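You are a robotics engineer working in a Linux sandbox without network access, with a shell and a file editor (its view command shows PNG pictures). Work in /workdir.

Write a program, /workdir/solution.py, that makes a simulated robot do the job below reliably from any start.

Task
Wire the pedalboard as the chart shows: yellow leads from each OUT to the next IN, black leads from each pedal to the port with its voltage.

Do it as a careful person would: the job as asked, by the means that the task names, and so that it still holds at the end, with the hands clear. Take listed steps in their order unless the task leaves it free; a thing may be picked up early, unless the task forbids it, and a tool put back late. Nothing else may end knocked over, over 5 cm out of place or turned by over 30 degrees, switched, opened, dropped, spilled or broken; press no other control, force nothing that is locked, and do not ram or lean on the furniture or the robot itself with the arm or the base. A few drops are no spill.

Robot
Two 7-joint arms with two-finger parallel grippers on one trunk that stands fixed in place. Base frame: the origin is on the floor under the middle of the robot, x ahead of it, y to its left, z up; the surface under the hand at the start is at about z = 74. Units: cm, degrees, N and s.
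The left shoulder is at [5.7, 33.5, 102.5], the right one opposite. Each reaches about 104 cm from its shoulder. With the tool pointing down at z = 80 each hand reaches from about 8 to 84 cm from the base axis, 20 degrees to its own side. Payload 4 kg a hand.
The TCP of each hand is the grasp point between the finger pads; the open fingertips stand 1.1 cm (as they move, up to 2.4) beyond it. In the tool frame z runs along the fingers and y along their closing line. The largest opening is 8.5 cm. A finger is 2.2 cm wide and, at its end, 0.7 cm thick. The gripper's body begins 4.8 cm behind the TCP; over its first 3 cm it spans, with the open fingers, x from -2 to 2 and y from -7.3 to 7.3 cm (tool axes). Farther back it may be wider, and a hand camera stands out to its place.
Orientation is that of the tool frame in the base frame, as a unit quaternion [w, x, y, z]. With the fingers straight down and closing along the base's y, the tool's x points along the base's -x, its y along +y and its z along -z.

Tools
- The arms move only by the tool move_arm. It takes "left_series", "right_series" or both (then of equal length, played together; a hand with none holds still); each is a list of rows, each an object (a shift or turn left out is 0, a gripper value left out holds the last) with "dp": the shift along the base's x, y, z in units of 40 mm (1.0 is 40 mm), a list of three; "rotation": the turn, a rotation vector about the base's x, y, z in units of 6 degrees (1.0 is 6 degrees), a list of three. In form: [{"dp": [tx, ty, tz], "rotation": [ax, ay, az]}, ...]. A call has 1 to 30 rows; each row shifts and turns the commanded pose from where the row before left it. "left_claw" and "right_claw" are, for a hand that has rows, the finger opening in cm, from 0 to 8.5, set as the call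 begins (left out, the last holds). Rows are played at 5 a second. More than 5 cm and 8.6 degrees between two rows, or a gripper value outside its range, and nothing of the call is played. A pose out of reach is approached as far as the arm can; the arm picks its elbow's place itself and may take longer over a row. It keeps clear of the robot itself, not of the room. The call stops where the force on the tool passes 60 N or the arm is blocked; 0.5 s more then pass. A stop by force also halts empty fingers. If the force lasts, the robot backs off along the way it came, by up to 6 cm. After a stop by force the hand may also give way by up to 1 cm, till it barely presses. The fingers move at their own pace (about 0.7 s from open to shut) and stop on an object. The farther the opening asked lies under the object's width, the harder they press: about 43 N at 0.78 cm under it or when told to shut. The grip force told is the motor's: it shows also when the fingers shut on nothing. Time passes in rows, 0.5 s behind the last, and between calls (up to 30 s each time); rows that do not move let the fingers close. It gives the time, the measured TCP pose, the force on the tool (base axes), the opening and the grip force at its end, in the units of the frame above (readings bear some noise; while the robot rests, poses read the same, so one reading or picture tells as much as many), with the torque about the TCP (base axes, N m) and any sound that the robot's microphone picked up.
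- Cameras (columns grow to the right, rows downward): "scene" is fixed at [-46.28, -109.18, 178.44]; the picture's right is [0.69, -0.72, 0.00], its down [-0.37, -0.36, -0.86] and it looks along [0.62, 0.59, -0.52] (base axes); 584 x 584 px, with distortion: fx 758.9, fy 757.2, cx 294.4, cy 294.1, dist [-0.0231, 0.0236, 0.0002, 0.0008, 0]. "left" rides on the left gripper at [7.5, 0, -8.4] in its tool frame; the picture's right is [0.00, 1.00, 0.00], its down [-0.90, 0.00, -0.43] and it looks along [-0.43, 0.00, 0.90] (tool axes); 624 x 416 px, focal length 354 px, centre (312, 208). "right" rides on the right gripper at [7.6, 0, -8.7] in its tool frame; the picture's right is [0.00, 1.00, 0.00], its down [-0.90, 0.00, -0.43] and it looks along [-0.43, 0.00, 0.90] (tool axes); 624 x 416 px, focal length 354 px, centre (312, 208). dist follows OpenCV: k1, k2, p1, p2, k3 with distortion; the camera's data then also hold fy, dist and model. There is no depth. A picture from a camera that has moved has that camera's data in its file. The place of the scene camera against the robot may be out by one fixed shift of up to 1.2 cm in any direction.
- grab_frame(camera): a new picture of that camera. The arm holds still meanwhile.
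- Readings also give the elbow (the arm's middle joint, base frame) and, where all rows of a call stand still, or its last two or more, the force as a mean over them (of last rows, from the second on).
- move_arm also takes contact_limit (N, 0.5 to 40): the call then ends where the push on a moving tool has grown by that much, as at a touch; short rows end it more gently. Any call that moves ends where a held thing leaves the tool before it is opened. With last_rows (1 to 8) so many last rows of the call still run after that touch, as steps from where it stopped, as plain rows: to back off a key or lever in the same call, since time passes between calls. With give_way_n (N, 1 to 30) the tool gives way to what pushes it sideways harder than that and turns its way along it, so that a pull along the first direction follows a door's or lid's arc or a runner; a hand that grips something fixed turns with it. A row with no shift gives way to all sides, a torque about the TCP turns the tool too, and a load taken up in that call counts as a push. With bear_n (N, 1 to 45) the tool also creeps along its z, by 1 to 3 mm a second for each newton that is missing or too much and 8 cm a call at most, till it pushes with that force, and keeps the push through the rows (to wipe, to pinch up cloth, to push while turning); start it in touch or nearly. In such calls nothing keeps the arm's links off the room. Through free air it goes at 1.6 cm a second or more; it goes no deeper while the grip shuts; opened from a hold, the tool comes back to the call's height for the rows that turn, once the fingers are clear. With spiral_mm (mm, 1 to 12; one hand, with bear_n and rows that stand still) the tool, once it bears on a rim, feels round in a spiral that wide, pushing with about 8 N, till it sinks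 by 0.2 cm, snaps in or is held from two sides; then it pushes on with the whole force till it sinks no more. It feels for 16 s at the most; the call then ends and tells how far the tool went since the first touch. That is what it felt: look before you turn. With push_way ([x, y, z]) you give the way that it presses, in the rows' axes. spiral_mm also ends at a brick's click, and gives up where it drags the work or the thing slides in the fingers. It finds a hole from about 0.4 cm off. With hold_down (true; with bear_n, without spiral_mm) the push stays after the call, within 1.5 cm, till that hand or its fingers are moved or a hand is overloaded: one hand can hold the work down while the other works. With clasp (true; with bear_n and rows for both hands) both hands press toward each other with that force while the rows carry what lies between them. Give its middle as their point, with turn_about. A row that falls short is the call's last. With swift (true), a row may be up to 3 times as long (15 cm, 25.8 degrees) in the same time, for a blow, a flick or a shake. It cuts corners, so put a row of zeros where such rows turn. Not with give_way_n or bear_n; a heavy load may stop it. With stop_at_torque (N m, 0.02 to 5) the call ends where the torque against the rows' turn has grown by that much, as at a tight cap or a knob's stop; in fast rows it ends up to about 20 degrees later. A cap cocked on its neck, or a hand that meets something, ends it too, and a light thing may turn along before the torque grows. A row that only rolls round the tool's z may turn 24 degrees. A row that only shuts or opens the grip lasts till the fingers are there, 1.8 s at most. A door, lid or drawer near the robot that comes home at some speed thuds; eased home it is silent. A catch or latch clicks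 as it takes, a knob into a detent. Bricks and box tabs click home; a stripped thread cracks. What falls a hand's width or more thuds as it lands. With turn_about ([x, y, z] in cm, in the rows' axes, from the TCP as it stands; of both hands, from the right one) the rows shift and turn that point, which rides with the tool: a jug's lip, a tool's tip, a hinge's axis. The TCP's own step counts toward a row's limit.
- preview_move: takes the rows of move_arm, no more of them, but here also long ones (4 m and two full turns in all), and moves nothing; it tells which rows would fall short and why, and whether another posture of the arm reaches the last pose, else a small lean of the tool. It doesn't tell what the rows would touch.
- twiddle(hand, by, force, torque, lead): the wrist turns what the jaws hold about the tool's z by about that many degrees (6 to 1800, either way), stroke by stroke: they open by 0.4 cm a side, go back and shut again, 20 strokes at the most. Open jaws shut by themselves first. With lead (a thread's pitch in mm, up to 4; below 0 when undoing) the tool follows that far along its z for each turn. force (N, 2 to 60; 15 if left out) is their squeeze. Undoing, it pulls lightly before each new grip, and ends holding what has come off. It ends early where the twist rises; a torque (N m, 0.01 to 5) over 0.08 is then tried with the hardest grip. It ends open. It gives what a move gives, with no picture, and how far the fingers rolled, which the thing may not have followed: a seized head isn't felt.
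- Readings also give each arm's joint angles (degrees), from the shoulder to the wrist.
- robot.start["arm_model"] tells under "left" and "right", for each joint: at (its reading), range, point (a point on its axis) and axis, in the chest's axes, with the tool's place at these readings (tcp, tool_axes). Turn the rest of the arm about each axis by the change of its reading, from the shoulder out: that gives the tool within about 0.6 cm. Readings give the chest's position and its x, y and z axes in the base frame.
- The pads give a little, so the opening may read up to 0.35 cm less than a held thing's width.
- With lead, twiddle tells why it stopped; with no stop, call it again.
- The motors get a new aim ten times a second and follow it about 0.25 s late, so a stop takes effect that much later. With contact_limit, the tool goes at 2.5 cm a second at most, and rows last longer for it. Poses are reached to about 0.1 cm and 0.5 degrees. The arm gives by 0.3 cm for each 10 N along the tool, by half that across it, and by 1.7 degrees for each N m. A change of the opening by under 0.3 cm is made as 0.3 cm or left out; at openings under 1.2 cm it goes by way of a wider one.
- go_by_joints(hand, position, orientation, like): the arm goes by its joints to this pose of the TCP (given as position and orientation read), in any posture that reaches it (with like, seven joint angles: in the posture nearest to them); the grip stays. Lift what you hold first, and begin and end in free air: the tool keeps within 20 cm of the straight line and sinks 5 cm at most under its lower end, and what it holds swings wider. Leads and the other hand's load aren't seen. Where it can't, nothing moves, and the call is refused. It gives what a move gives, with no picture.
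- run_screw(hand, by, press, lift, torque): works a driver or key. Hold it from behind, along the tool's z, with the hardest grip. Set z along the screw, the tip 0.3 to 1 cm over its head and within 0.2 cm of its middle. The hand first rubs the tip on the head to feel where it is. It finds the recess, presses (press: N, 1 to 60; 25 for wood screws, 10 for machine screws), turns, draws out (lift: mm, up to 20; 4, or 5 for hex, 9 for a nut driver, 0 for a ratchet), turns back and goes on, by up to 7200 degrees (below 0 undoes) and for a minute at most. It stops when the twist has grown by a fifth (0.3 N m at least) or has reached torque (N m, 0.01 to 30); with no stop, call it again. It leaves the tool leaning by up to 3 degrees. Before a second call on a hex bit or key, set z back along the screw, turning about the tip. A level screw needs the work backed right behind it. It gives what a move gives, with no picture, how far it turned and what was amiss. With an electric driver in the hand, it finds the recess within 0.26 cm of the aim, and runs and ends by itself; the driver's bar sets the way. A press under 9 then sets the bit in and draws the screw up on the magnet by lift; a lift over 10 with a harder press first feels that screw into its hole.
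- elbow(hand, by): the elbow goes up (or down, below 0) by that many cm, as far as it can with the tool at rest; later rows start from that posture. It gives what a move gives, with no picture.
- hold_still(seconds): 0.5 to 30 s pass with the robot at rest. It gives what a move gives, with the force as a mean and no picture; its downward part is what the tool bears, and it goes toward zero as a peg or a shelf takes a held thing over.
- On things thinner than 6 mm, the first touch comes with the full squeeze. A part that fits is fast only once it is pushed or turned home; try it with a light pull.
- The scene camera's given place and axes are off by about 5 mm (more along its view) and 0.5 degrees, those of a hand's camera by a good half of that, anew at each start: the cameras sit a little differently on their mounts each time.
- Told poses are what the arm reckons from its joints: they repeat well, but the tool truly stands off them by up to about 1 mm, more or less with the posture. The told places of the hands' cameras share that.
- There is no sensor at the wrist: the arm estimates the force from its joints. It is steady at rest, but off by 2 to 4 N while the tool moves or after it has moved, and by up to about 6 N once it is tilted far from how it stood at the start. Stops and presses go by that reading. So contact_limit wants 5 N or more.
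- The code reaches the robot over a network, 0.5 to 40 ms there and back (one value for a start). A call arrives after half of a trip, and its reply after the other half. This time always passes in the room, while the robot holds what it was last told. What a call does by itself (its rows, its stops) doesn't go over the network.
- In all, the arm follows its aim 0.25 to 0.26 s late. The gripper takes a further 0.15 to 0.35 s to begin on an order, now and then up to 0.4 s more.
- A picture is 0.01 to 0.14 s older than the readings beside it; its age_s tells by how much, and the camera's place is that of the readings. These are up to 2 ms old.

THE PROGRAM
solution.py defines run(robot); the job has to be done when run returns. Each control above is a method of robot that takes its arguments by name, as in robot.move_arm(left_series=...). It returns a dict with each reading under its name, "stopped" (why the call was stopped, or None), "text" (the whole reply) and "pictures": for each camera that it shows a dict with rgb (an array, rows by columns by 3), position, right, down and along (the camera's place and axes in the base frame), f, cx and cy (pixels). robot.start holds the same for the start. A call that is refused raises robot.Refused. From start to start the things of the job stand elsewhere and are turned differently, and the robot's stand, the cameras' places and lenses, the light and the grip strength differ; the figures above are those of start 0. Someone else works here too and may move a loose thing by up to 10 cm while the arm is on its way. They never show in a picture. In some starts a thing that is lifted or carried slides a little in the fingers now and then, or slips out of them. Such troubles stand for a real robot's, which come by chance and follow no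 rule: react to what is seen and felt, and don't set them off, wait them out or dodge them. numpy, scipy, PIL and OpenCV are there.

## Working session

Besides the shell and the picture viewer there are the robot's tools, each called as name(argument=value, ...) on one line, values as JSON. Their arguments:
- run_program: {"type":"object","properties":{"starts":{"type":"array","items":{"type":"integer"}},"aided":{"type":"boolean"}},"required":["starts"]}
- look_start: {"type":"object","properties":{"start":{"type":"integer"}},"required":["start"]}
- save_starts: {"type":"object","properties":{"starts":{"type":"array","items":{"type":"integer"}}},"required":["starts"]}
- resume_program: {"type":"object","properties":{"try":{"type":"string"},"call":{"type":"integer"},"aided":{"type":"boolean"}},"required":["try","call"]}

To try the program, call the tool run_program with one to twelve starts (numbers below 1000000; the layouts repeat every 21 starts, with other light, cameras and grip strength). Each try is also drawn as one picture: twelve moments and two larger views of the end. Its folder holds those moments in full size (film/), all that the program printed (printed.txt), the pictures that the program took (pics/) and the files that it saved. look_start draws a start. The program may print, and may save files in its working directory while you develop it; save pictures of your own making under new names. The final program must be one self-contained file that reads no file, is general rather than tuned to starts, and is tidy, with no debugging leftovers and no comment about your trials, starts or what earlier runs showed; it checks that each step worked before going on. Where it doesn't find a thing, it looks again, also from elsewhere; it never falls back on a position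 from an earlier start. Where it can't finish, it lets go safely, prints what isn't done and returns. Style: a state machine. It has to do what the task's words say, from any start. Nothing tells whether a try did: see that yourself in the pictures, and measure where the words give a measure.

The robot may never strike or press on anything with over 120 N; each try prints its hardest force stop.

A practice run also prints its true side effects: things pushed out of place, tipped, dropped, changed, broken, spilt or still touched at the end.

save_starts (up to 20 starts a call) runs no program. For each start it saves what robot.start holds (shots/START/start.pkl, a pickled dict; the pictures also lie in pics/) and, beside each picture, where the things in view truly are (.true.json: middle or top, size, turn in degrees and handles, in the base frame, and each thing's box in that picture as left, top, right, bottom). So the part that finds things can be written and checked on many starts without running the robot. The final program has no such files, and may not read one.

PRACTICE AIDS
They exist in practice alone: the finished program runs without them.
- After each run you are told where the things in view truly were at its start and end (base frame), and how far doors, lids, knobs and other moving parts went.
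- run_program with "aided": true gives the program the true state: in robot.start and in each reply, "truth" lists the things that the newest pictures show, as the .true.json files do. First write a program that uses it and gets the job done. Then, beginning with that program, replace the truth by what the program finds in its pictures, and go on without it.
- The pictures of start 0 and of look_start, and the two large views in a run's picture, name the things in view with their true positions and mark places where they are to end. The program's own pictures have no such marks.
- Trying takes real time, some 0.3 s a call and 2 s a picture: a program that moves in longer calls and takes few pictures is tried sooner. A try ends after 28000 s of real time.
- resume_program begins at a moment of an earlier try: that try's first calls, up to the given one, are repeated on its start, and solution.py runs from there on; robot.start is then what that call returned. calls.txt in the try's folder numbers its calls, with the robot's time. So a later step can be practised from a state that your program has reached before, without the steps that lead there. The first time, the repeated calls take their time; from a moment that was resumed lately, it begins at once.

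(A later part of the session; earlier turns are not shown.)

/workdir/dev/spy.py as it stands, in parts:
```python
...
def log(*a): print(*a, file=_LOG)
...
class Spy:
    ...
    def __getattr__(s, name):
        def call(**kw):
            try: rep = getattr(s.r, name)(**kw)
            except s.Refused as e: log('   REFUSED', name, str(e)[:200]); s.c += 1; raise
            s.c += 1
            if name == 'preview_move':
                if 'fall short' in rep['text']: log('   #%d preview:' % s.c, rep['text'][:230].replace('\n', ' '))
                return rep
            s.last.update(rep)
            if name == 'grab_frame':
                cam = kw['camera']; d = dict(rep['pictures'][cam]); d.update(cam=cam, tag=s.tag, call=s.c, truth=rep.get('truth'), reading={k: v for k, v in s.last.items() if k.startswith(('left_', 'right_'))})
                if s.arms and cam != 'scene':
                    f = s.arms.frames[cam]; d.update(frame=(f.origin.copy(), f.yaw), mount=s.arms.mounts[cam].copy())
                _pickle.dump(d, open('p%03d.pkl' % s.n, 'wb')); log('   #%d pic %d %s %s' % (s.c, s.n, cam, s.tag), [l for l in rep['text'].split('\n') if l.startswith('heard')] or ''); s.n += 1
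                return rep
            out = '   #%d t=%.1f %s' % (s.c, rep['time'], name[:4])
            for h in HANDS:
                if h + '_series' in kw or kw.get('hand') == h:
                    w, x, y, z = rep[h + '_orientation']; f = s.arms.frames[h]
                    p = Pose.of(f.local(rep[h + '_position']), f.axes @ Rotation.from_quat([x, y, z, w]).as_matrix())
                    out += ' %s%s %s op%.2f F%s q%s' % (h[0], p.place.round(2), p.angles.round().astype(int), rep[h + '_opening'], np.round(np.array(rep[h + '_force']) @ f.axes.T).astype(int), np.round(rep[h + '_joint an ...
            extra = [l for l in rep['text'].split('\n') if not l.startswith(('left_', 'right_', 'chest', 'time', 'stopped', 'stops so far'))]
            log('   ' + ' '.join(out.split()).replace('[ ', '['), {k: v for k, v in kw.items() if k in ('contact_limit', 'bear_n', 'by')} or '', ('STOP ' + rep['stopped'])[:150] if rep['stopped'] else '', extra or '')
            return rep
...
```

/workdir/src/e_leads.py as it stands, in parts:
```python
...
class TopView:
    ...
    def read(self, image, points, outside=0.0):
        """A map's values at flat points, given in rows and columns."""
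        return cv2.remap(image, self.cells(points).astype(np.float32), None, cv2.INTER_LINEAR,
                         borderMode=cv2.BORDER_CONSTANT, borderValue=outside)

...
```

```bash
cd /workdir; grep -v "pic " runs/009_start1/log.txt | cut -c1-260 | sed 's/ q\[[^]]*\]//g' | tail -n +12 | head -150
```

```text
sockets [('IN', 27.96), ('OUT', 21.76), ('9V', 24.86), ('IN', 15.89), ('OUT', 9.68), ('12V', 12.79), ('IN', -11.77), ('OUT', -17.97), ('18V', -14.87), ('9V', 2.73), ('12V', -4.88), ('18V', -1.08), ('IN', -25.24)] {'left': Frame(origin=array([70.66, -6.49, 73.8
   #21 t=40.2 move l[-0.61 15.43 39.73] [-10 34 0] op8.52 F[0 0 -1] r[-0.69 -17.68 39.8 ] [10 34 0] op8.52 F[-2 -1 -1]   ["left joints allow a turn about the tool's z of: [220.0, -150.0]", "right joints
READ_CHART -> SURVEY cpu 0.0 
   #24 t=42.0 move l[-25.05 17.94 40.97] [0 8 0] op8.52 F[1 1 1] r[-24.98 -28.01 40.97] [0 9 0] op8.52 F[0 0 -1]   ["left joints allow a turn about the tool's z of: [250.0, -140.0]", "right joints allo
   #27 t=46.6 elbo l[-25.04 17.93 40.95] [0 8 0] op8.52 F[0 -1 1] {'by': -4.893576619016155}  
SURVEY -> PLAN cpu 2.6 
S0 edges [-21.   56.5 -62.9] ok=True
      yellow Plug(-6.16 6.75 0.70 y-83 p0 m0.98) Plug(-3.96 39.13 0.70 y73 p0 m0.98)
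      yellow Plug(-9.31 5.29 0.70 y-82 p0 m0.97) Plug(-13.73 37.65 0.70 y98 p0 m0.97)
      yellow Plug(-1.73 28.04 0.70 y87 p0 m0.95) Plug(-3.83 -4.46 0.70 y-98 p0 m0.96)
      black Plug(-9.02 -41.11 0.55 y-85 p0 m0.93) Plug(-14.29 -4.62 0.55 y93 p0 m0.95)
      black Plug(-15.92 -49.61 0.55 y-111 p0 m0.93) Plug(-5.37 -14.26 0.55 y76 p0 m0.95)
      black Plug(-15.86 -41.79 0.55 y-87 p0 m0.92) Plug(-10.14 -5.32 0.55 y88 p0 m0.94)
PLAN -> LOOK cpu 0.2 
MOVE 1 right black Plug(-15.92 -49.61 0.55 y-111 p0 m0.93) tilt0 turn0 roll0 -> lay (-15 -54 y-104) (-15 -54 y-104)
   #29 t=50.3 move l[-29.04 50.27 36.22] [1 5 0] op8.52 F[0 0 -1] r[-22.39 -47.11 15.44] [-110 0 0] op1.96 F[0 2 0]   ["left joints allow a turn about the tool's z of: [220.0, -180.0]", "right join
   #31 t=51.6 move l[-29.07 50.23 36.1 ] [1 5 0] op8.52 F[0 -1 0] r[-15.78 -49.44 9.52] [-110 0 0] op1.96 F[0 1 -1]   ["left joints allow a turn about the tool's z of: [220.0, -180.0]", "right join
LOOK -> GRASP cpu 0.4 
   seen Plug(-15.77 -49.63 0.55 y-111 p0 m0.89)
   #33 t=53.1 move r[-15.78 -49.48 4.06] [-111 0 0] op1.96 F[-1 -1 1]   ["right joints allow a turn about the tool's z of: [80.0, -310.0]"]
   #34 t=56.0 move r[-15.73 -49.47 2.51] [-111 0 0] op1.96 F[-1 1 0] {'contact_limit': 6.0} STOP stopped in row 11 (right hand): the force on the tool changed by as much as was asked; the commanded pose now lies on the row's line
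   #35 t=56.7 move r[-15.73 -49.49 2.51] [-111 0 0] op1.96 F[-1 1 0]   ["right joints allow a turn about the tool's z of: [80.0, -310.0]"]
   #36 t=58.1 move r[-15.73 -49.49 2.62] [-111 0 0] op1.08 F[-1 1 -1]   ["right joints allow a turn about the tool's z of: [80.0, -310.0]"]
GRASP -> CARRY cpu 0.0 
   #37 t=59.6 move r[-14.97 -53.72 7.82] [-104 0 0] op1.08 F[0 2 0]   ["right joints allow a turn about the tool's z of: [90.0, -290.0]"]
CARRY -> LAY_DOWN cpu 0.0 
   #38 t=60.7 move r[-15.01 -53.75 3.44] [-103 0 0] op1.08 F[0 0 2]   ["right joints allow a turn about the tool's z of: [90.0, -290.0]"]
LAY_DOWN -> LET_GO cpu 0.0 
   #39 t=61.9 move r[-15. -53.74 3.44] [-103 0 0] op1.96 F[0 0 2]   ["right joints allow a turn about the tool's z of: [90.0, -290.0]"]
   #40 t=63.6 move r[-16.96 -53.73 12.42] [-103 0 0] op1.96 F[1 0 -1]   ["right joints allow a turn about the tool's z of: [90.0, -290.0]"]
LET_GO -> SURVEY cpu 0.0 
   #41 t=66.9 move l[-24.96 17.93 40.96] [0 8 0] op8.52 F[0 0 0] r[-24.98 -28.1 41.05] [0 8 0] op1.96 F[0 -1 -1]   ["left joints allow a turn about the tool's z of: [250.0, -130.0]", "right joints al
SURVEY -> PLAN cpu 2.8 
S1 edges [-21.   56.5 -62.9] ok=True
      yellow Plug(-3.78 39.17 0.70 y73 p0 m0.98) Plug(-5.96 6.68 0.70 y-83 p0 m0.97)
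      yellow Plug(-9.14 5.26 0.70 y-82 p0 m0.98) Plug(-13.59 37.70 0.70 y98 p0 m0.98)
      yellow Plug(-1.54 28.06 0.70 y88 p0 m0.93) Plug(-3.61 -4.52 0.70 y-98 p0 m0.97)
      black Plug(-15.80 -41.77 0.55 y-88 p0 m0.93) Plug(-10.07 -5.29 0.55 y88 p0 m0.96)
      black Plug(-14.49 -4.57 0.55 y94 p0 m0.95) Plug(-9.31 -41.25 0.55 y-80 p0 m0.93)
      black Plug(-15.22 -53.96 0.55 y-105 p0 m0.93) Plug(-6.45 -18.18 0.55 y70 p0 m0.94)
PLAN -> LOOK cpu 0.2 
MOVE 2 left yellow Plug(-3.78 39.17 0.70 y73 p0 m0.98) tilt0 turn-0 roll0 -> lay (-12 51 y99) (-12 53 y99)
   #45 t=73.2 move l[-10.49 40.98 15.61] [73 0 0] op2.36 F[1 -1 0] r[-28.65 -37.82 36.02] [1 5 0] op1.96 F[1 -1 0]   ["left joints allow a turn about the tool's z of: [290.0, -100.0]", "right joints 
   #47 t=75.3 move l[-4.05 39.17 9.4 ] [74 0 0] op2.36 F[0 -2 0] r[-28.57 -37.78 36.11] [0 5 0] op1.96 F[0 1 -2]   ["left joints allow a turn about the tool's z of: [280.0, -100.0]", "right joints al
LOOK -> GRASP cpu 0.4 
   seen Plug(-4.00 39.18 0.70 y72 p0 m0.99)
   #49 t=76.7 move l[-4.03 39.03 4.11] [72 0 0] op2.36 F[-1 -1 1]   ["left joints allow a turn about the tool's z of: [280.0, -100.0]"]
   #50 t=79.5 move l[-4.07 39.06 2.52] [72 0 0] op2.32 F[-1 0 1] {'contact_limit': 6.0} STOP stopped in row 11 (left hand): the force on the tool changed by as much as was asked; the commanded pose now lies on the row's line, as 
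   #51 t=81.0 move l[-4.06 38.97 2.52] [72 0 0] op2.36 F[0 0 1]   ["left joints allow a turn about the tool's z of: [280.0, -100.0]"]
   #52 t=82.1 move l[-4.07 38.97 2.55] [72 0 0] op1.32 F[-1 0 2]   ["left joints allow a turn about the tool's z of: [280.0, -100.0]"]
GRASP -> CARRY cpu 0.0 
   #53 t=84.2 move l[-12.06 52.52 7.68] [99 0 0] op1.32 F[0 -1 -1]   ["left joints allow a turn about the tool's z of: [310.0, -80.0]"]
CARRY -> LAY_DOWN cpu 0.0 
   #54 t=85.4 move l[-11.87 52.37 3.24] [99 0 0] op1.32 F[0 1 2]   ["left joints allow a turn about the tool's z of: [310.0, -80.0]"]
LAY_DOWN -> LET_GO cpu 0.0 
   #55 t=86.5 move l[-11.89 52.39 3.32] [99 0 0] op2.20 F[0 1 1]   ["left joints allow a turn about the tool's z of: [310.0, -80.0]"]
   #56 t=88.2 move l[-13.9 52.44 12.34] [99 0 0] op2.20 F[1 -1 -1]   ["left joints allow a turn about the tool's z of: [310.0, -80.0]"]
LET_GO -> SURVEY cpu 0.0 
   #57 t=91.6 move l[-24.97 17.92 40.97] [0 8 0] op2.20 F[1 0 -1] r[-25.03 -28.07 41.07] [0 8 0] op1.96 F[-1 0 0]   ["left joints allow a turn about the tool's z of: [250.0, -130.0]", "right joints a
SURVEY -> PLAN cpu 2.2 
S2 edges [-21.   56.5 -62.9] ok=True
      yellow Plug(-9.17 5.15 0.70 y-82 p0 m0.98) Plug(-13.60 37.59 0.70 y98 p0 m0.97)
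      yellow Plug(-6.49 20.28 0.70 y-85 p0 m0.97) Plug(-10.96 52.65 0.70 y101 p0 m0.98)
      yellow Plug(-1.57 27.94 0.70 y88 p0 m0.94) Plug(-3.66 -4.61 0.70 y-98 p0 m0.96)
      black Plug(-15.86 -41.80 0.55 y-87 p0 m0.93) Plug(-10.16 -5.31 0.55 y88 p0 m0.95)
      black Plug(-14.54 -4.61 0.55 y93 p0 m0.95) Plug(-9.37 -41.26 0.55 y-80 p0 m0.93)
      black Plug(-6.50 -18.13 0.55 y70 p0 m0.94) Plug(-15.29 -53.93 0.55 y-105 p0 m0.93)
PLAN -> LOOK cpu 0.2 
MOVE 3 right black Plug(-15.86 -41.80 0.55 y-87 p0 m0.93) tilt0 turn0 roll0 -> lay (-8 -54 y-85) (-8 -54 y-85)
   #61 t=97.1 move l[-29.05 50.21 36.11] [1 5 0] op2.20 F[0 -2 -1] r[-22.81 -41.95 15.47] [-87 0 0] op1.96 F[1 3 1]   ["left joints allow a turn about the tool's z of: [220.0, -180.0]", "right joint
   #63 t=98.4 move l[-29.04 50.3 36.17] [0 5 0] op2.20 F[0 0 1] r[-15.78 -42.01 9.42] [-87 0 0] op1.96 F[0 0 0]   ["left joints allow a turn about the tool's z of: [220.0, -180.0]", "right joints a
LOOK -> GRASP cpu 0.4 
   seen Plug(-15.81 -41.79 0.55 y-88 p0 m0.89)
   #65 t=99.9 move r[-15.88 -41.66 4.08] [-88 0 0] op1.96 F[0 1 0]   ["right joints allow a turn about the tool's z of: [100.0, -300.0]"]
   #66 t=102.7 move r[-15.79 -41.64 2.5 ] [-88 0 0] op1.96 F[1 1 2] {'contact_limit': 6.0} STOP stopped in row 11 (right hand): the force on the tool changed by as much as was asked; the commanded pose now lies on the row's line,
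   #67 t=103.4 move r[-15.78 -41.64 2.62] [-88 0 0] op1.96 F[0 1 1]   ["right joints allow a turn about the tool's z of: [100.0, -300.0]"]
   #68 t=104.6 move r[-15.78 -41.64 2.62] [-88 0 0] op1.08 F[0 1 0]   ["right joints allow a turn about the tool's z of: [100.0, -300.0]"]
GRASP -> CARRY cpu 0.0 
   #69 t=106.7 move r[-7.57 -53.74 7.87] [-85 0 0] op1.08 F[0 0 0]   ["right joints allow a turn about the tool's z of: [110.0, -270.0]"]
CARRY -> LAY_DOWN cpu 0.0 
   #70 t=108.0 move r[-7.52 -53.7 3.49] [-85 0 0] op1.08 F[0 1 0]   ["right joints allow a turn about the tool's z of: [110.0, -270.0]"]
LAY_DOWN -> LET_GO cpu 0.0 
   #71 t=109.2 move r[-7.53 -53.74 3.37] [-85 0 0] op1.96 F[-2 1 0]   ["right joints allow a turn about the tool's z of: [110.0, -270.0]"]
   #72 t=110.9 move r[-9.52 -53.72 12.32] [-85 0 0] op1.96 F[0 1 -1]   ["right joints allow a turn about the tool's z of: [110.0, -270.0]"]
LET_GO -> SURVEY cpu 0.0 
   #73 t=114.0 move l[-25. 17.9 40.93] [0 8 0] op2.20 F[0 0 0] r[-24.92 -28.08 41.09] [0 8 0] op1.96 F[0 -1 -2]   ["left joints allow a turn about the tool's z of: [250.0, -130.0]", "right joints all
   #76 t=118.1 elbo r[-24.9 -28.11 41.05] [0 8 0] op1.96 F[-1 2 1] {'by': -3.0221573374840602}  
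SURVEY -> PLAN cpu 3.0 
S3 edges [-21.   56.5 -62.9] ok=True
      yellow Plug(-6.45 20.38 0.70 y-85 p0 m0.98) Plug(-10.94 52.75 0.70 y101 p0 m0.98)
      yellow Plug(-9.12 5.21 0.70 y-82 p0 m0.98) Plug(-13.58 37.66 0.70 y98 p0 m0.98)
      yellow Plug(-3.61 -4.56 0.70 y-97 p0 m0.97) Plug(-1.56 28.02 0.70 y88 p0 m0.96)
      black Plug(-15.24 -53.95 0.55 y-105 p0 m0.92) Plug(-6.46 -18.15 0.55 y70 p0 m0.94)
      black Plug(-12.27 -17.44 0.55 y95 p0 m0.87) Plug(-7.42 -54.01 0.55 y-84 p0 m0.96)
      black Plug(-8.96 -41.17 0.55 y-75 p0 m0.71) Plug(-14.48 -4.58 0.55 y94 p0 m0.95)
PLAN -> LOOK cpu 0.3 
MOVE 4 right yellow Plug(-9.12 5.21 0.70 y-82 p0 m0.98) tilt12 turn0 roll0 -> green IN (-14 -5 y-90) (-14 -5 y-90) (-8 -12 y0) (-6 -12 y0)
   #78 t=121.4 move l[-29.07 50.31 36.15] [0 5 0] op2.20 F[0 1 0] r[-16.48 7.11 15.38] [-82 12 0] op2.24 F[0 -1 1]   ["left joints allow a turn about the tool's z of: [220.0, -180.0]", "right joints
   #80 t=122.7 move l[-29.06 50.28 36.15] [1 5 0] op2.20 F[0 0 1] r[-9.54 6.93 9.53] [-82 12 0] op2.24 F[-2 0 0]   ["left joints allow a turn about the tool's z of: [220.0, -180.0]", "right joints a
LOOK -> GRASP cpu 0.4 
   seen Plug(-9.32 5.39 0.82 y-82 p-4 m0.98)
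   #82 t=124.1 move r[-9.34 5.77 4.26] [-82 8 0] op2.24 F[0 0 0]   ["right joints allow a turn about the tool's z of: [40.0, -320.0]"]
   #83 t=127.0 move r[-9.33 5.87 2.58] [-82 8 0] op2.28 F[-1 -1 1] {'contact_limit': 6.0} STOP stopped in row 11 (right hand): the force on the tool changed by as much as was asked; the commanded pose now lies on the row's line, a
   #84 t=127.8 move r[-9.36 5.9 2.7 ] [-82 7 0] op2.24 F[0 0 -1]   ["right joints allow a turn about the tool's z of: [40.0, -320.0]"]
   #85 t=128.9 move r[-9.36 5.9 2.71] [-82 7 0] op1.40 F[0 0 0]   ["right joints allow a turn about the tool's z of: [40.0, -320.0]"]
GRASP -> CARRY cpu 0.0 
   #87 t=133.5 move r[-6.63 -11.69 5.84] [0 12 0] op1.40 F[-1 1 -1]   ["right joints allow a turn about the tool's z of: [150.0, -240.0]"]
CARRY -> INSERT cpu 0.0 
   #89 t=134.4 move r[-5.74 -11.79 5.74] [0 12 0] op1.40 F[-1 1 -2]   ["right joints allow a turn about the tool's z of: [150.0, -240.0]"]
   #90 t=152.4 move r[-3.79 -11.92 6.25] [2 7 0] op1.40 F[-14 0 -1] {'bear_n': 18.0}  ["right joints allow a turn about the tool's z of: [160.0, -220.0]", 'the right tool went since the first touch: [0.49, -0.13, 0.46]']
   #91 t=153.5 move r[-3.23 -11.9 6.11] [2 7 0] op1.40 F[-14 0 -4] {'bear_n': 24.0}  ["right joints allow a turn about the tool's z of: [160.0, -220.0]"]
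   #92 t=155.3 move r[-4.05 -11.9 6.52] [2 9 0] op1.36 F[20 6 -10]   ["right joints allow a turn about the tool's z of: [160.0, -230.0]"]
   #93 t=156.6 move r[-6.59 -11.96 6.42] [0 11 0] op0.00 F[0 -2 3]  STOP stopped in row 3 (right hand): the held thing left the tool; the commanded pose is now the measured one ["right joints allow a turn about the tool's z of: [1
INSERT -> LET_GO cpu 0.1 SETBACK
   #94 t=157.7 move r[-6.59 -11.96 6.4 ] [0 11 0] op2.20 F[-1 0 1]   ["right joints allow a turn about the tool's z of: [150.0, -240.0]"]
   #95 t=159.4 move r[-8.65 -11.99 15.43] [0 11 0] op2.20 F[0 -1 -1]   ["right joints allow a turn about the tool's z of: [150.0, -240.0]"]
LET_GO -> SURVEY cpu 0.0 
   #96 t=162.3 move l[-25. 18.03 41.02] [0 8 0] op2.20 F[0 -2 -1] r[-24.93 -27.98 41.01] [0 8 0] op2.20 F[0 -1 1]   ["left joints allow a turn about the tool's z of: [250.0, -130.0]", "right joints al
   #99 t=166.7 move l[-25. 26.77 40.96] [0 8 0] op2.20 F[0 0 0] r[-24.94 -19.2 41.01] [0 8 0] op2.20 F[-1 1 -1]   ["left joints allow a turn about the tool's z of: [240.0, -150.0]", "right joints allo
   #102 t=174.6 move l[-25.06 5.98 40.99] [0 8 0] op2.20 F[0 0 0] r[-25.09 -39.88 41.01] [0 8 0] op2.20 F[-1 -1 0]   ["left joints allow a turn about the tool's z of: [250.0, -120.0]", "right joints a
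SURVEY -> PLAN cpu 16.7 
S4 edges [-21.   56.5 -62.9] ok=False
      yellow Plug(-6.44 20.36 0.70 y-85 p0 m0.97) Plug(-10.97 52.78 0.70 y101 p0 m0.98)
      yellow Plug(-1.53 28.02 0.70 y89 p0 m0.94) Plug(-3.53 -4.51 0.70 y-98 p0 m0.97)
      yellow Plug(-18.47 11.77 0.70 y93 p0 m0.98) Plug(-4.16 -15.82 0.27 y-33 p0 m0.00)
      black Plug(-6.47 -18.16 0.55 y70 p0 m0.94) Plug(-15.23 -53.94 0.55 y-105 p0 m0.93)
      black Plug(-12.29 -17.46 0.55 y95 p0 m0.87) Plug(-7.42 -53.99 0.55 y-84 p0 m0.94)
      black Plug(-9.21 -41.11 0.55 y-81 p0 m0.80) Plug(-13.96 -4.42 0.17 y90 p0 m0.00)
PLAN -> LOOK cpu 0.2 
MOVE 5 right yellow Piece(-7.98 -13.33 0.27 y-36 p0 m1.00) tilt0 turn0 roll0 -> lay (-14 -23 y-88) (-14 -54 y-88)
   #106 t=186.6 move l[-29. 50.17 36.11] [0 5 0] op2.20 F[0 0 0] r[-12.2 -18.92 15.47] [-36 0 0] op1.40 F[0 0 1]   ["left joints allow a turn about the tool's z of: [220.0, -180.0]", "right joints al
   #108 t=188.5 move l[-29.1 50.2 36.12] [0 5 0] op2.20 F[-1 -2 0] r[-7.16 -10.69 9.51] [-20 0 0] op1.40 F[0 0 1]   ["left joints allow a turn about the tool's z of: [220.0, -180.0]", "right joints al
LOOK -> GRASP cpu 0.1 
   seen Piece(-8.65 -11.15 3.37 y-22 p13 m0.96)
   #110 t=189.7 move r[-9.24 -10.87 6.7 ] [-22 13 0] op1.40 F[-1 0 0]   ["right joints allow a turn about the tool's z of: [130.0, -270.0]"]
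   #111 t=192.8 move r[-9.42 -10.82 4.95] [-22 13 0] op1.40 F[-1 -1 1] {'contact_limit': 6.0}  ["right joints allow a turn about the tool's z of: [130.0, -270.0]"]
   #112 t=194.1 move r[-9.35 -10.87 4.92] [-22 13 0] op0.36 F[-1 -1 0]   ["right joints allow a turn about the tool's z of: [130.0, -270.0]"]
GRASP -> CARRY cpu 0.0 
   #113 t=196.4 move r[-8.59 -12.78 7.35] [-64 -1 10] op0.32 F[6 10 -9]  STOP stopped in row 9 (right hand): the arm was blocked; the commanded pose is now the measured one ["right joints allow a turn about the tool's z of: [90.0
CARRY -> LET_GO cpu 0.0 SETBACK
   #114 t=199.0 move r[-8.58 -12.06 7.22] [-64 -2 10] op1.32 F[-3 1 -1]   ["right joints allow a turn about the tool's z of: [90.0, -300.0]"]
   #115 t=200.9 move r[-10.75 -13.7 16.64] [-65 -1 9] op1.32 F[-1 1 -1]   ["right joints allow a turn about the tool's z of: [90.0, -300.0]"]
LET_GO -> SURVEY cpu 0.0 
   #116 t=204.0 move l[-25.17 18.05 41.04] [0 8 0] op2.20 F[0 0 1] r[-25.01 -28.03 40.97] [0 8 0] op1.32 F[-1 1 -1]   ["left joints allow a turn about the tool's z of: [250.0, -130.0]", "right joints 
   #119 t=208.7 move l[-24.95 26.87 40.96] [0 8 0] op2.20 F[0 -2 0] r[-25.02 -19.17 40.95] [0 8 0] op1.32 F[0 1 0]   ["left joints allow a turn about the tool's z of: [240.0, -150.0]", "right joints a
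   #122 t=215.3 move l[-25.01 5.87 41.02] [0 8 0] op2.20 F[1 -1 0] r[-25.07 -40.1 41.16] [0 8 0] op1.32 F[-1 1 0]   ["left joints allow a turn about the tool's z of: [250.0, -120.0]", "right joints al
SURVEY -> PLAN cpu 17.4 
S5 edges [-21.   56.5 -62.9] ok=False
      yellow Plug(-6.45 20.37 0.70 y-85 p0 m0.97) Plug(-11.02 52.77 0.70 y101 p0 m0.98)
      yellow Plug(-3.55 -4.54 0.70 y-97 p0 m0.97) Plug(-1.55 28.07 0.70 y88 p0 m0.96)
```

```bash
cd /workdir && sed -i "s/if not l.startswith(('left_', 'right_', 'chest'/if 'joints allow' not in l and not l.startswith(('left_', 'right_', 'chest'/" dev/spy.py && cat > tmp/lg.py <<'E'
import sys,re
# lg.py run [brief|ins|from-to move]
run=sys.argv[1]; mode=sys.argv[2] if len(sys.argv)>2 else 'brief'
L=open(f'/workdir/runs/{run}/log.txt').read().split('\n')
def clean(l,q=False):
    l=re.sub(r'"(left|right) joints allow[^"]*",? ?','',l).replace('[]','').replace('the commanded pose','cmd').replace('the force on the tool changed by as much as was asked','touch')
    l=re.sub(r'; cmd.*?(\[|$)',r' \1',l)
    return (l if q else re.sub(r' q\[[^]]*\]','',l))[:250].rstrip()
if mode=='brief':
    for i,l in enumerate(L):
        if l.startswith(('MOVE','Trace','TIME')) or 'SETBACK' in l or 'ok=False' in l or 'REFUSED' in l or 'preview' in l or 'pop' in l or ('STOP' in l and 'contact_limit' not in l): print(clean(l).split(' (')[0] if l.startswith('MOVE') and 'lay' not in l else clean(l)[:170])
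elif mode=='ins':
    for l in L:
        if l.startswith('MOVE'): mv=l
        if l.startswith('   seen'): seen=l
        if 'bear_n' in l: print(mv.split(' (')[0][:8],mv.split('-> ')[1].split(' (')[0],seen.split('(')[1],clean(l))
else:
    a,b=(map(int,mode.split('-'))) if '-' in mode else (int(mode),)*2; on=False
    for l in L:
        if l.startswith('MOVE'): on=a<=int(l.split()[1])<=b
        if on and not(' -> ' in l and 'cpu' in l and 'SETBACK' not in l): print(clean(l,len(sys.argv)>3))
E
for s in 4 9 6; do echo == $s; python3 tmp/lg.py 009_start$s; python3 tmp/lg.py 009_start$s ins; done; grep "pic " runs/009_start1/log.txt | sed -n 28,40p
```

```text
== 4
MOVE 1 right black Plug(-12.37 -49.43 0.55 y-102 p0 m0.92) tilt0 turn0 roll0 -> lay (-15 -54 y-107) (-15 -54 y-107)
MOVE 2 right black Plug(-4.53 -45.41 0.55 y-82 p0 m0.93) tilt0 turn0 roll0 -> lay (-7 -55 y-88) (-7 -55 y-88)
MOVE 3 right yellow Plug(-11.45 6.51 0.70 y-91 p0 m0.98) tilt0 turn0 roll0 -> lay (-12 -5 y-90) (-12 -57 y-90)
MOVE 4 left yellow Plug(-6.96 6.98 0.70 y-97 p0 m0.98) tilt28 turn0 roll0 -> green IN
   #90 t=139.9 move l[-3.45 -11.76 6.22] [1 25 1] op1.40 F[0 -2 0] {'bear_n': 18.0} STOP stopped in row 3 (left hand): it sank and bears again, or is held from two sides 
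   #98 t=170.1 move l[-2.62 -12.05 6.33] [0 27 1] op1.33 F[-2 -1 4] {'bear_n': 18.0} STOP stopped in row 3 (left hand): it sank and bears again, or is held from two sides
INSERT -> CARRY cpu 0.1 SETBACK
MOVE 5 right yellow Plug(-10.98 -6.02 0.70 y-19 p0 m0.98) tilt12 turn0 roll0 -> green IN
   #123 t=212.6 move r[-3.15 -11.58 6.16] [0 10 0] op1.40 F[-2 -1 -1] {'bear_n': 18.0} STOP stopped in row 3 (right hand): it sank and bears again, or is held from two si
   #127 t=220.2 move r[-3.31 -11.51 6.27] [0 8 -1] op1.35 F[-4 -2 -1] {'bear_n': 18.0} STOP stopped in row 3 (right hand): it sank and bears again, or is held from two si
   #131 t=232.3 move r[-1.93 -11.57 6.24] [0 5 -1] op1.35 F[-1 -2 0] {'bear_n': 18.0} STOP stopped in row 3 (right hand): it sank and bears again, or is held from two sid
MOVE 6 left yellow Plug(-14.32 15.78 0.70 y111 p0 m0.97) tilt12 turn0 roll0 -> blue OUT
   #152 t=262.7 move l[-1.81 9.75 6.13] [0 9 0] op1.40 F[0 -1 0] {'bear_n': 18.0} STOP stopped in row 3 (left hand): it sank and bears again, or is held from two sides ['
MOVE 7 left yellow Plug(-19.78 5.13 0.70 y-96 p0 m0.97) tilt12 turn0 roll0 -> blue IN
   #173 t=292.2 move l[-1.65 15.99 6.19] [0 5 0] op1.40 F[-1 -2 -1] {'bear_n': 18.0} STOP stopped in row 3 (left hand): it sank and bears again, or is held from two sides
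MOVE 8 left yellow Plug(-17.86 39.40 0.70 y95 p0 m0.98) tilt12 turn0 roll0 -> red OUT
   #194 t=320.9 move l[-3.02 21.76 6.14] [0 11 0] op1.35 F[-1 -3 0] {'bear_n': 18.0} STOP stopped in row 3 (left hand): it sank and bears again, or is held from two sides
   #198 t=329.5 move l[-3.14 21.74 6.22] [0 8 0] op1.35 F[-4 0 -1] {'bear_n': 18.0} STOP stopped in row 3 (left hand): it sank and bears again, or is held from two sides 
   #202 t=339.8 move l[-1.75 21.72 6.16] [0 6 2] op1.35 F[0 -1 0] {'bear_n': 18.0} STOP stopped in row 3 (left hand): it sank and bears again, or is held from two sides [
MOVE 9 left black Plug(-16.08 -5.49 0.55 y92 p0 m0.93) tilt0 turn-0 roll0 -> lay (-16 6 y92) (-16 6 y92)
MOVE 10 left black Plug(-16.67 6.42 0.55 y92 p0 m0.93) tilt12 turn0 roll0 -> red 9V
   #240 t=391.4 move l[-1.97 24.85 6.16] [0 8 0] op1.12 F[-1 -1 1] {'bear_n': 18.0} STOP stopped in row 3 (left hand): it sank and bears again, or is held from two sides 
TIME LIMIT
MOVE 4 l green IN -6.86 6.88 0.70 y-98 p0 m0.98)    #90 t=139.9 move l[-3.45 -11.76 6.22] [1 25 1] op1.40 F[0 -2 0] {'bear_n': 18.0} STOP stopped in row 3 (left hand): it sank and bears again, or is held from two sides ['the left tool went since the first touch: [0.89, -0.05, 0.03]']
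MOVE 4 l green IN -6.86 6.88 0.70 y-98 p0 m0.98)    #91 t=141.0 move l[-3.37 -11.83 6.2 ] [1 24 2] op1.40 F[-24 10 4] {'bear_n': 24.0}
MOVE 4 l green IN -6.86 6.88 0.70 y-98 p0 m0.98)    #94 t=161.6 move l[-4.94 -11.49 6.07] [0 27 2] op1.40 F[-7 -4 -2] {'bear_n': 18.0}  ['the left tool went since the first touch: [0.53, 0.36, -0.31]']
MOVE 4 l green IN -6.86 6.88 0.70 y-98 p0 m0.98)    #95 t=162.7 move l[-3.09 -11.04 6.8 ] [0 28 1] op1.35 F[1 -1 4] {'bear_n': 24.0}
MOVE 4 l green IN -6.86 6.88 0.70 y-98 p0 m0.98)    #98 t=170.1 move l[-2.62 -12.05 6.33] [0 27 1] op1.33 F[-2 -1 4] {'bear_n': 18.0} STOP stopped in row 3 (left hand): it sank and bears again, or is held from two sides ['the left tool went since the first touch: [1.2, -0.25, 0.5]']
MOVE 4 l green IN -6.86 6.88 0.70 y-98 p0 m0.98)    #99 t=171.3 move l[-2.53 -12.41 6.2 ] [0 26 1] op1.33 F[-24 9 5] {'bear_n': 24.0}
MOVE 5 r green IN -11.06 -6.12 0.70 y-19 p0 m0.98)    #123 t=212.6 move r[-3.15 -11.58 6.16] [0 10 0] op1.40 F[-2 -1 -1] {'bear_n': 18.0} STOP stopped in row 3 (right hand): it sank and bears again, or is held from two sides ['the right tool went since the first touch: [0.9, 0.03, 0.03]']
MOVE 5 r green IN -11.06 -6.12 0.70 y-19 p0 m0.98)    #124 t=213.7 move r[-2.35 -11.59 6.16] [0 10 0] op1.40 F[-10 -3 3] {'bear_n': 24.0}
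MOVE 5 r green IN -11.06 -6.12 0.70 y-19 p0 m0.98)    #127 t=220.2 move r[-3.31 -11.51 6.27] [0 8 -1] op1.35 F[-4 -2 -1] {'bear_n': 18.0} STOP stopped in row 3 (right hand): it sank and bears again, or is held from two sides ['the right tool went since the first touch: [1.68, 0.01, 0.05]']
MOVE 5 r green IN -11.06 -6.12 0.70 y-19 p0 m0.98)    #128 t=221.3 move r[-3.04 -11.52 6.23] [0 7 -1] op1.35 F[-19 -5 4] {'bear_n': 24.0}
MOVE 5 r green IN -11.06 -6.12 0.70 y-19 p0 m0.98)    #131 t=232.3 move r[-1.93 -11.57 6.24] [0 5 -1] op1.35 F[-1 -2 0] {'bear_n': 18.0} STOP stopped in row 3 (right hand): it sank and bears again, or is held from two sides ['the right tool went since the first touch: [3.21, 0.06, 0.64]', 'heard: sna
MOVE 6 l blue OUT -14.45 15.79 0.70 y111 p0 m0.98)    #152 t=262.7 move l[-1.81 9.75 6.13] [0 9 0] op1.40 F[0 -1 0] {'bear_n': 18.0} STOP stopped in row 3 (left hand): it sank and bears again, or is held from two sides ['the left tool went since the first touch: [1.92, 0.01, 0.09]', 'heard: snap']
MOVE 7 l blue IN -19.64 5.02 0.70 y-97 p0 m0.97)    #173 t=292.2 move l[-1.65 15.99 6.19] [0 5 0] op1.40 F[-1 -2 -1] {'bear_n': 18.0} STOP stopped in row 3 (left hand): it sank and bears again, or is held from two sides ['the left tool went since the first touch: [2.09, 0.0, 0.13]', 'heard: snap']
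MOVE 8 l red OUT -17.95 39.38 0.70 y95 p0 m0.98)    #194 t=320.9 move l[-3.02 21.76 6.14] [0 11 0] op1.35 F[-1 -3 0] {'bear_n': 18.0} STOP stopped in row 3 (left hand): it sank and bears again, or is held from two sides ['the left tool went since the first touch: [0.87, 0.0, 0.07]']
MOVE 8 l red OUT -17.95 39.38 0.70 y95 p0 m0.98)    #195 t=322.0 move l[-2.22 21.77 6.11] [0 11 0] op1.35 F[-9 0 0] {'bear_n': 24.0}
MOVE 8 l red OUT -17.95 39.38 0.70 y95 p0 m0.98)    #198 t=329.5 move l[-3.14 21.74 6.22] [0 8 0] op1.35 F[-4 0 -1] {'bear_n': 18.0} STOP stopped in row 3 (left hand): it sank and bears again, or is held from two sides ['the left tool went since the first touch: [1.56, -0.02, 0.1]']
MOVE 8 l red OUT -17.95 39.38 0.70 y95 p0 m0.98)    #199 t=330.6 move l[-2.81 21.72 6.18] [0 7 1] op1.35 F[-17 2 1] {'bear_n': 24.0}
MOVE 8 l red OUT -17.95 39.38 0.70 y95 p0 m0.98)    #202 t=339.8 move l[-1.75 21.72 6.16] [0 6 2] op1.35 F[0 -1 0] {'bear_n': 18.0} STOP stopped in row 3 (left hand): it sank and bears again, or is held from two sides ['the left tool went since the first touch: [3.15, -0.04, 0.58]', 'heard: snap']
MOVE 10  red 9V -16.69 6.16 0.76 y93 p1 m0.93)    #240 t=391.4 move l[-1.97 24.85 6.16] [0 8 0] op1.12 F[-1 -1 1] {'bear_n': 18.0} STOP stopped in row 3 (left hand): it sank and bears again, or is held from two sides ['the left tool went since the first touch: [0.89, 0.0, 0.05]', 'heard: snap']
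== 9
MOVE 1 right black Plug(-6.13 -42.73 0.55 y-90 p0 m0.93) tilt0 turn0 roll0 -> lay (-16 -53 y-103) (-16 -53 y-103)
MOVE 2 right yellow Plug(-7.64 5.01 0.70 y-99 p0 m0.98) tilt-12 turn0 roll0 -> lay (-18 -7 y-95) (-18 -57 y-95)
MOVE 3 left yellow Plug(-12.33 4.55 0.70 y-92 p0 m0.98) tilt12 turn0 roll0 -> green IN
   #79 t=126.4 move l[-1.97 -9.21 6.19] [0 6 -1] op1.41 F[-2 -2 -1] {'bear_n': 18.0} STOP stopped in row 3 (left hand): it sank and bears again, or is held from two sides
MOVE 4 left yellow Piece(-12.98 2.61 0.27 y120 p0 m1.00) tilt0 turn-180 roll0 -> lay (-10 3 y88) (-10 3 y88)
MOVE 5 left yellow Plug(-10.41 15.56 0.70 y75 p0 m0.98) tilt12 turn0 roll0 -> blue OUT
   #118 t=179.3 move l[-3.06 12.17 6.19] [0 11 0] op1.37 F[-2 -3 -1] {'bear_n': 18.0} STOP stopped in row 3 (left hand): it sank and bears again, or is held from two side
   #122 t=186.9 move l[-3.14 12.15 6.21] [0 9 0] op1.37 F[-2 0 -2] {'bear_n': 18.0} STOP stopped in row 3 (left hand): it sank and bears again, or is held from two sides 
   #126 t=196.9 move l[-2.89 12.14 6.19] [0 8 0] op1.37 F[-2 -1 -1] {'bear_n': 18.0} STOP stopped in row 3 (left hand): it sank and bears again, or is held from two sides
INSERT -> CARRY cpu 0.1 SETBACK
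MOVE 6 left yellow Plug(-12.50 14.15 0.70 y64 p0 m0.91) tilt-34 turn-0 roll0 -> lay (-10 18 y91) (-10 18 y91)
MOVE 7 left yellow Plug(-11.22 15.54 0.70 y67 p0 m0.98) tilt20 turn0 roll0 -> blue OUT
   #171 t=270.3 move l[-2.24 12.14 6.19] [0 16 0] op1.37 F[-1 -2 0] {'bear_n': 18.0} STOP stopped in row 3 (left hand): it sank and bears again, or is held from two sides
MOVE 8 left yellow Plug(-14.62 10.23 0.70 y-85 p0 m0.98) tilt12 turn0 roll0 -> blue IN
   #192 t=297.3 move l[-3.06 18.44 6.11] [-1 9 -1] op1.41 F[2 -2 0] {'bear_n': 18.0} STOP stopped in row 3 (left hand): it sank and bears again, or is held from two sides
   #196 t=311.9 move l[-1.99 18.38 6.36] [0 4 -1] op1.41 F[-2 -3 -2] {'bear_n': 18.0} STOP stopped in row 3 (left hand): it sank and bears again, or is held from two side
MOVE 9 left yellow Plug(-17.39 41.98 0.70 y94 p0 m0.97) tilt12 turn0 roll0 -> red OUT
   #223 t=354.2 move l[-3.12 24.18 6.14] [0 11 0] op1.37 F[-4 -3 0] {'bear_n': 18.0} STOP stopped in row 3 (left hand): it sank and bears again, or is held from two sides
   #227 t=363.4 move l[-3.28 24.2 6.21] [0 9 0] op1.37 F[-4 -2 -1] {'bear_n': 18.0} STOP stopped in row 3 (left hand): it sank and bears again, or is held from two sides 
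   #231 t=372.1 move l[-2.91 24.14 6.15] [0 8 0] op1.37 F[-3 -3 -1] {'bear_n': 18.0} STOP stopped in row 3 (left hand): it sank and bears again, or is held from two sides
INSERT -> CARRY cpu 0.1 SETBACK
TIME LIMIT
MOVE 3 l green IN -12.38 4.70 0.70 y-92 p0 m0.98)    #79 t=126.4 move l[-1.97 -9.21 6.19] [0 6 -1] op1.41 F[-2 -2 -1] {'bear_n': 18.0} STOP stopped in row 3 (left hand): it sank and bears again, or is held from two sides ['the left tool went since the first touch: [2.09, 0.0, 0.17]', 'heard: snap']
MOVE 5 l blue OUT -10.29 15.74 0.70 y74 p0 m0.99)    #118 t=179.3 move l[-3.06 12.17 6.19] [0 11 0] op1.37 F[-2 -3 -1] {'bear_n': 18.0} STOP stopped in row 3 (left hand): it sank and bears again, or is held from two sides ['the left tool went since the first touch: [0.83, -0.02, 0.04]']
MOVE 5 l blue OUT -10.29 15.74 0.70 y74 p0 m0.99)    #119 t=180.4 move l[-2.32 12.16 6.16] [0 10 0] op1.37 F[-11 -1 2] {'bear_n': 24.0}
MOVE 5 l blue OUT -10.29 15.74 0.70 y74 p0 m0.99)    #122 t=186.9 move l[-3.14 12.15 6.21] [0 9 0] op1.37 F[-2 0 -2] {'bear_n': 18.0} STOP stopped in row 3 (left hand): it sank and bears again, or is held from two sides ['the left tool went since the first touch: [1.88, -0.07, -0.15]']
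MOVE 5 l blue OUT -10.29 15.74 0.70 y74 p0 m0.99)    #123 t=188.0 move l[-2.38 12.13 6.16] [0 9 0] op1.37 F[-10 0 1] {'bear_n': 24.0}
MOVE 5 l blue OUT -10.29 15.74 0.70 y74 p0 m0.99)    #126 t=196.9 move l[-2.89 12.14 6.19] [0 8 0] op1.37 F[-2 -1 -1] {'bear_n': 18.0} STOP stopped in row 3 (left hand): it sank and bears again, or is held from two sides ['the left tool went since the first touch: [2.14, 0.02, 0.64]']
MOVE 5 l blue OUT -10.29 15.74 0.70 y74 p0 m0.99)    #127 t=198.0 move l[-2.17 12.15 6.15] [0 7 1] op1.37 F[-10 1 2] {'bear_n': 24.0}
MOVE 7 l blue OUT -11.16 15.81 0.70 y67 p0 m0.98)    #171 t=270.3 move l[-2.24 12.14 6.19] [0 16 0] op1.37 F[-1 -2 0] {'bear_n': 18.0} STOP stopped in row 3 (left hand): it sank and bears again, or is held from two sides ['the left tool went since the first touch: [1.98, -0.04, 0.09]', 'heard: snap'
MOVE 8 l blue IN -14.67 10.34 0.70 y-85 p0 m0.98)    #192 t=297.3 move l[-3.06 18.44 6.11] [-1 9 -1] op1.41 F[2 -2 0] {'bear_n': 18.0} STOP stopped in row 3 (left hand): it sank and bears again, or is held from two sides ['the left tool went since the first touch: [1.08, 0.03, 0.0]']
MOVE 8 l blue IN -14.67 10.34 0.70 y-85 p0 m0.98)    #193 t=298.4 move l[-2.49 18.41 6.14] [0 8 -1] op1.41 F[-13 -2 5] {'bear_n': 24.0}
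MOVE 8 l blue IN -14.67 10.34 0.70 y-85 p0 m0.98)    #196 t=311.9 move l[-1.99 18.38 6.36] [0 4 -1] op1.41 F[-2 -3 -2] {'bear_n': 18.0} STOP stopped in row 3 (left hand): it sank and bears again, or is held from two sides ['the left tool went since the first touch: [3.31, -0.03, -0.06]', 'heard: sna
MOVE 9 l red OUT -17.41 42.12 0.70 y94 p0 m0.98)    #223 t=354.2 move l[-3.12 24.18 6.14] [0 11 0] op1.37 F[-4 -3 0] {'bear_n': 18.0} STOP stopped in row 3 (left hand): it sank and bears again, or is held from two sides ['the left tool went since the first touch: [0.78, 0.01, 0.08]']
MOVE 9 l red OUT -17.41 42.12 0.70 y94 p0 m0.98)    #224 t=355.3 move l[-2.5 24.2 6.1] [0 10 0] op1.37 F[-12 -1 2] {'bear_n': 24.0}
MOVE 9 l red OUT -17.41 42.12 0.70 y94 p0 m0.98)    #227 t=363.4 move l[-3.28 24.2 6.21] [0 9 0] op1.37 F[-4 -2 -1] {'bear_n': 18.0} STOP stopped in row 3 (left hand): it sank and bears again, or is held from two sides ['the left tool went since the first touch: [1.77, 0.0, -0.27]']
MOVE 9 l red OUT -17.41 42.12 0.70 y94 p0 m0.98)    #228 t=364.6 move l[-2.91 24.17 6.14] [0 8 0] op1.37 F[-17 -1 2] {'bear_n': 24.0}
MOVE 9 l red OUT -17.41 42.12 0.70 y94 p0 m0.98)    #231 t=372.1 move l[-2.91 24.14 6.15] [0 8 0] op1.37 F[-3 -3 -1] {'bear_n': 18.0} STOP stopped in row 3 (left hand): it sank and bears again, or is held from two sides ['the left tool went since the first touch: [2.04, 0.0, 0.46]']
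MOVE 9 l red OUT -17.41 42.12 0.70 y94 p0 m0.98)    #232 t=373.2 move l[-2.29 24.17 6.13] [0 7 0] op1.37 F[-9 0 3] {'bear_n': 24.0}
== 6
MOVE 1 left black Plug(-6.84 -38.83 0.55 y-91 p0 m0.95) tilt-44 turn180 roll0 -> lay (-12 -42 y-98) (-12 -42 y-98)
MOVE 2 left yellow Piece(-11.17 20.94 0.27 y-94 p0 m1.00) tilt24 turn0 roll0 -> lay (-16 9 y-92) (-16 -37 y-92)
MOVE 3 left yellow Piece(-2.80 46.27 0.27 y-92 p0 m1.00) tilt0 turn0 roll0 -> lay (-7 45 y-90) (-7 45 y-90)
MOVE 4 left yellow Piece(-5.23 31.29 0.27 y-82 p0 m1.00) tilt0 turn0 roll0 -> lay (-7 28 y-90) (-7 28 y-90)
MOVE 5 left yellow Plug(-6.55 14.09 0.70 y-85 p0 m0.98) tilt12 turn0 roll0 -> green IN
   #104 t=165.9 move l[-2.86 0.72 6.12] [0 9 2] op1.41 F[1 -2 -2] {'bear_n': 18.0} STOP stopped in row 3 (left hand): it sank and bears again, or is held from two sides [
   #108 t=177.8 move l[-2.84 0.74 6.2 ] [0 10 1] op1.37 F[-1 -1 -3] {'bear_n': 18.0} STOP stopped in row 3 (left hand): it sank and bears again, or is held from two sides
   #112 t=188.3 move l[-2.78 0.72 6.17] [0 8 1] op1.37 F[1 -2 -1] {'bear_n': 18.0} STOP stopped in row 3 (left hand): it sank and bears again, or is held from two sides [
INSERT -> CARRY cpu 0.1 SETBACK
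MOVE 6 left yellow Piece(-13.06 14.19 0.27 y-90 p0 m1.00) tilt0 turn0 roll0 -> lay (-11 2 y-84) (-11 1 y-84)
MOVE 7 left yellow Plug(-12.86 26.55 0.70 y88 p0 m0.98) tilt12 turn0 roll0 -> blue OUT
LOOK -> LET_GO cpu 0.2 SETBACK
MOVE 8 left yellow Plug(-12.82 26.53 0.70 y88 p0 m0.98) tilt20 turn0 roll0 -> blue OUT
CARRY -> LET_GO cpu 0.0 SETBACK
MOVE 9 left yellow Plug(-14.08 -3.43 0.70 y-79 p0 m0.98) tilt0 turn0 roll-12 -> lay (-10 -4 y-86) (-10 -4 y-86)
MOVE 10 left yellow Plug(-9.53 -4.09 0.70 y-87 p0 m0.98) tilt20 turn0 roll0 -> green IN
   #193 t=316.5 move l[-2.01 0.73 6.2 ] [0 14 2] op1.37 F[1 0 -1] {'bear_n': 18.0} STOP stopped in row 3 (left hand): it sank and bears again, or is held from two sides [
MOVE 11 left yellow Plug(-15.18 24.58 0.70 y84 p0 m0.98) tilt20 turn0 roll0 -> blue OUT
   #215 t=356.3 move l[-2.52 22.14 6.15] [0 16 2] op1.37 F[-1 0 -2] {'bear_n': 18.0} STOP stopped in row 3 (left hand): it sank and bears again, or is held from two sides
MOVE 12 left yellow Plug(-19.17 20.33 0.70 y-105 p0 m0.99) tilt0 turn0 roll0 -> lay (-15 18 y-89) (-15 18 y-89)
MOVE 13 left yellow Plug(-14.77 18.30 0.70 y-88 p0 m0.98) tilt12 turn0 roll0 -> blue IN
   #252 t=413.3 move l[-1.53 28.35 6.33] [0 3 1] op1.41 F[1 -1 -1] {'bear_n': 18.0} STOP stopped in row 3 (left hand): it sank and bears again, or is held from two sides 
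TIME LIMIT
MOVE 5 l green IN -6.58 14.00 0.70 y-85 p0 m0.98)    #104 t=165.9 move l[-2.86 0.72 6.12] [0 9 2] op1.41 F[1 -2 -2] {'bear_n': 18.0} STOP stopped in row 3 (left hand): it sank and bears again, or is held from two sides ['the left tool went since the first touch: [0.7, 0.64, 0.08]']
MOVE 5 l green IN -6.58 14.00 0.70 y-85 p0 m0.98)    #105 t=167.1 move l[-2. 0.67 6.13] [0 9 2] op1.41 F[-8 3 1] {'bear_n': 24.0}
MOVE 5 l green IN -6.58 14.00 0.70 y-85 p0 m0.98)    #108 t=177.8 move l[-2.84 0.74 6.2 ] [0 10 1] op1.37 F[-1 -1 -3] {'bear_n': 18.0} STOP stopped in row 3 (left hand): it sank and bears again, or is held from two sides ['the left tool went since the first touch: [1.29, 1.59, -0.31]']
MOVE 5 l green IN -6.58 14.00 0.70 y-85 p0 m0.98)    #109 t=178.9 move l[-1.96 0.72 6.12] [0 9 1] op1.37 F[-9 1 -1] {'bear_n': 24.0}
MOVE 5 l green IN -6.58 14.00 0.70 y-85 p0 m0.98)    #112 t=188.3 move l[-2.78 0.72 6.17] [0 8 1] op1.37 F[1 -2 -1] {'bear_n': 18.0} STOP stopped in row 3 (left hand): it sank and bears again, or is held from two sides ['the left tool went since the first touch: [1.4, 1.53, 0.62]']
MOVE 5 l green IN -6.58 14.00 0.70 y-85 p0 m0.98)    #113 t=189.4 move l[-1.84 0.7 6.13] [0 8 2] op1.37 F[-9 2 1] {'bear_n': 24.0}
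MOVE 10  green IN -9.46 -4.15 0.70 y-87 p0 m0.98)    #193 t=316.5 move l[-2.01 0.73 6.2 ] [0 14 2] op1.37 F[1 0 -1] {'bear_n': 18.0} STOP stopped in row 3 (left hand): it sank and bears again, or is held from two sides ['the left tool went since the first touch: [1.53, 1.52, 0.13]', 'heard: snap']
MOVE 11  blue OUT -15.13 24.59 0.70 y85 p0 m0.98)    #215 t=356.3 move l[-2.52 22.14 6.15] [0 16 2] op1.37 F[-1 0 -2] {'bear_n': 18.0} STOP stopped in row 3 (left hand): it sank and bears again, or is held from two sides ['the left tool went since the first touch: [1.49, 1.46, 0.05]', 'heard: snap']
MOVE 13  blue IN -14.82 18.21 0.70 y-89 p0 m0.98)    #252 t=413.3 move l[-1.53 28.35 6.33] [0 3 1] op1.41 F[1 -1 -1] {'bear_n': 18.0} STOP stopped in row 3 (left hand): it sank and bears again, or is held from two sides ['the left tool went since the first touch: [1.69, 1.7, 0.3]', 'heard: snap']
   #75 pic 27 right SURVEY 
   #79 pic 28 right LOOK 
   #81 pic 29 right LOOK 
   #86 pic 30 right CARRY 
   #88 pic 31 right INSERT 
   #97 pic 32 left SURVEY 
   #98 pic 33 right SURVEY 
   #100 pic 34 left SURVEY 
   #101 pic 35 right SURVEY 
   #103 pic 36 left SURVEY 
   #104 pic 37 right SURVEY 
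   #107 pic 38 right LOOK 
   #109 pic 39 right LOOK 
```

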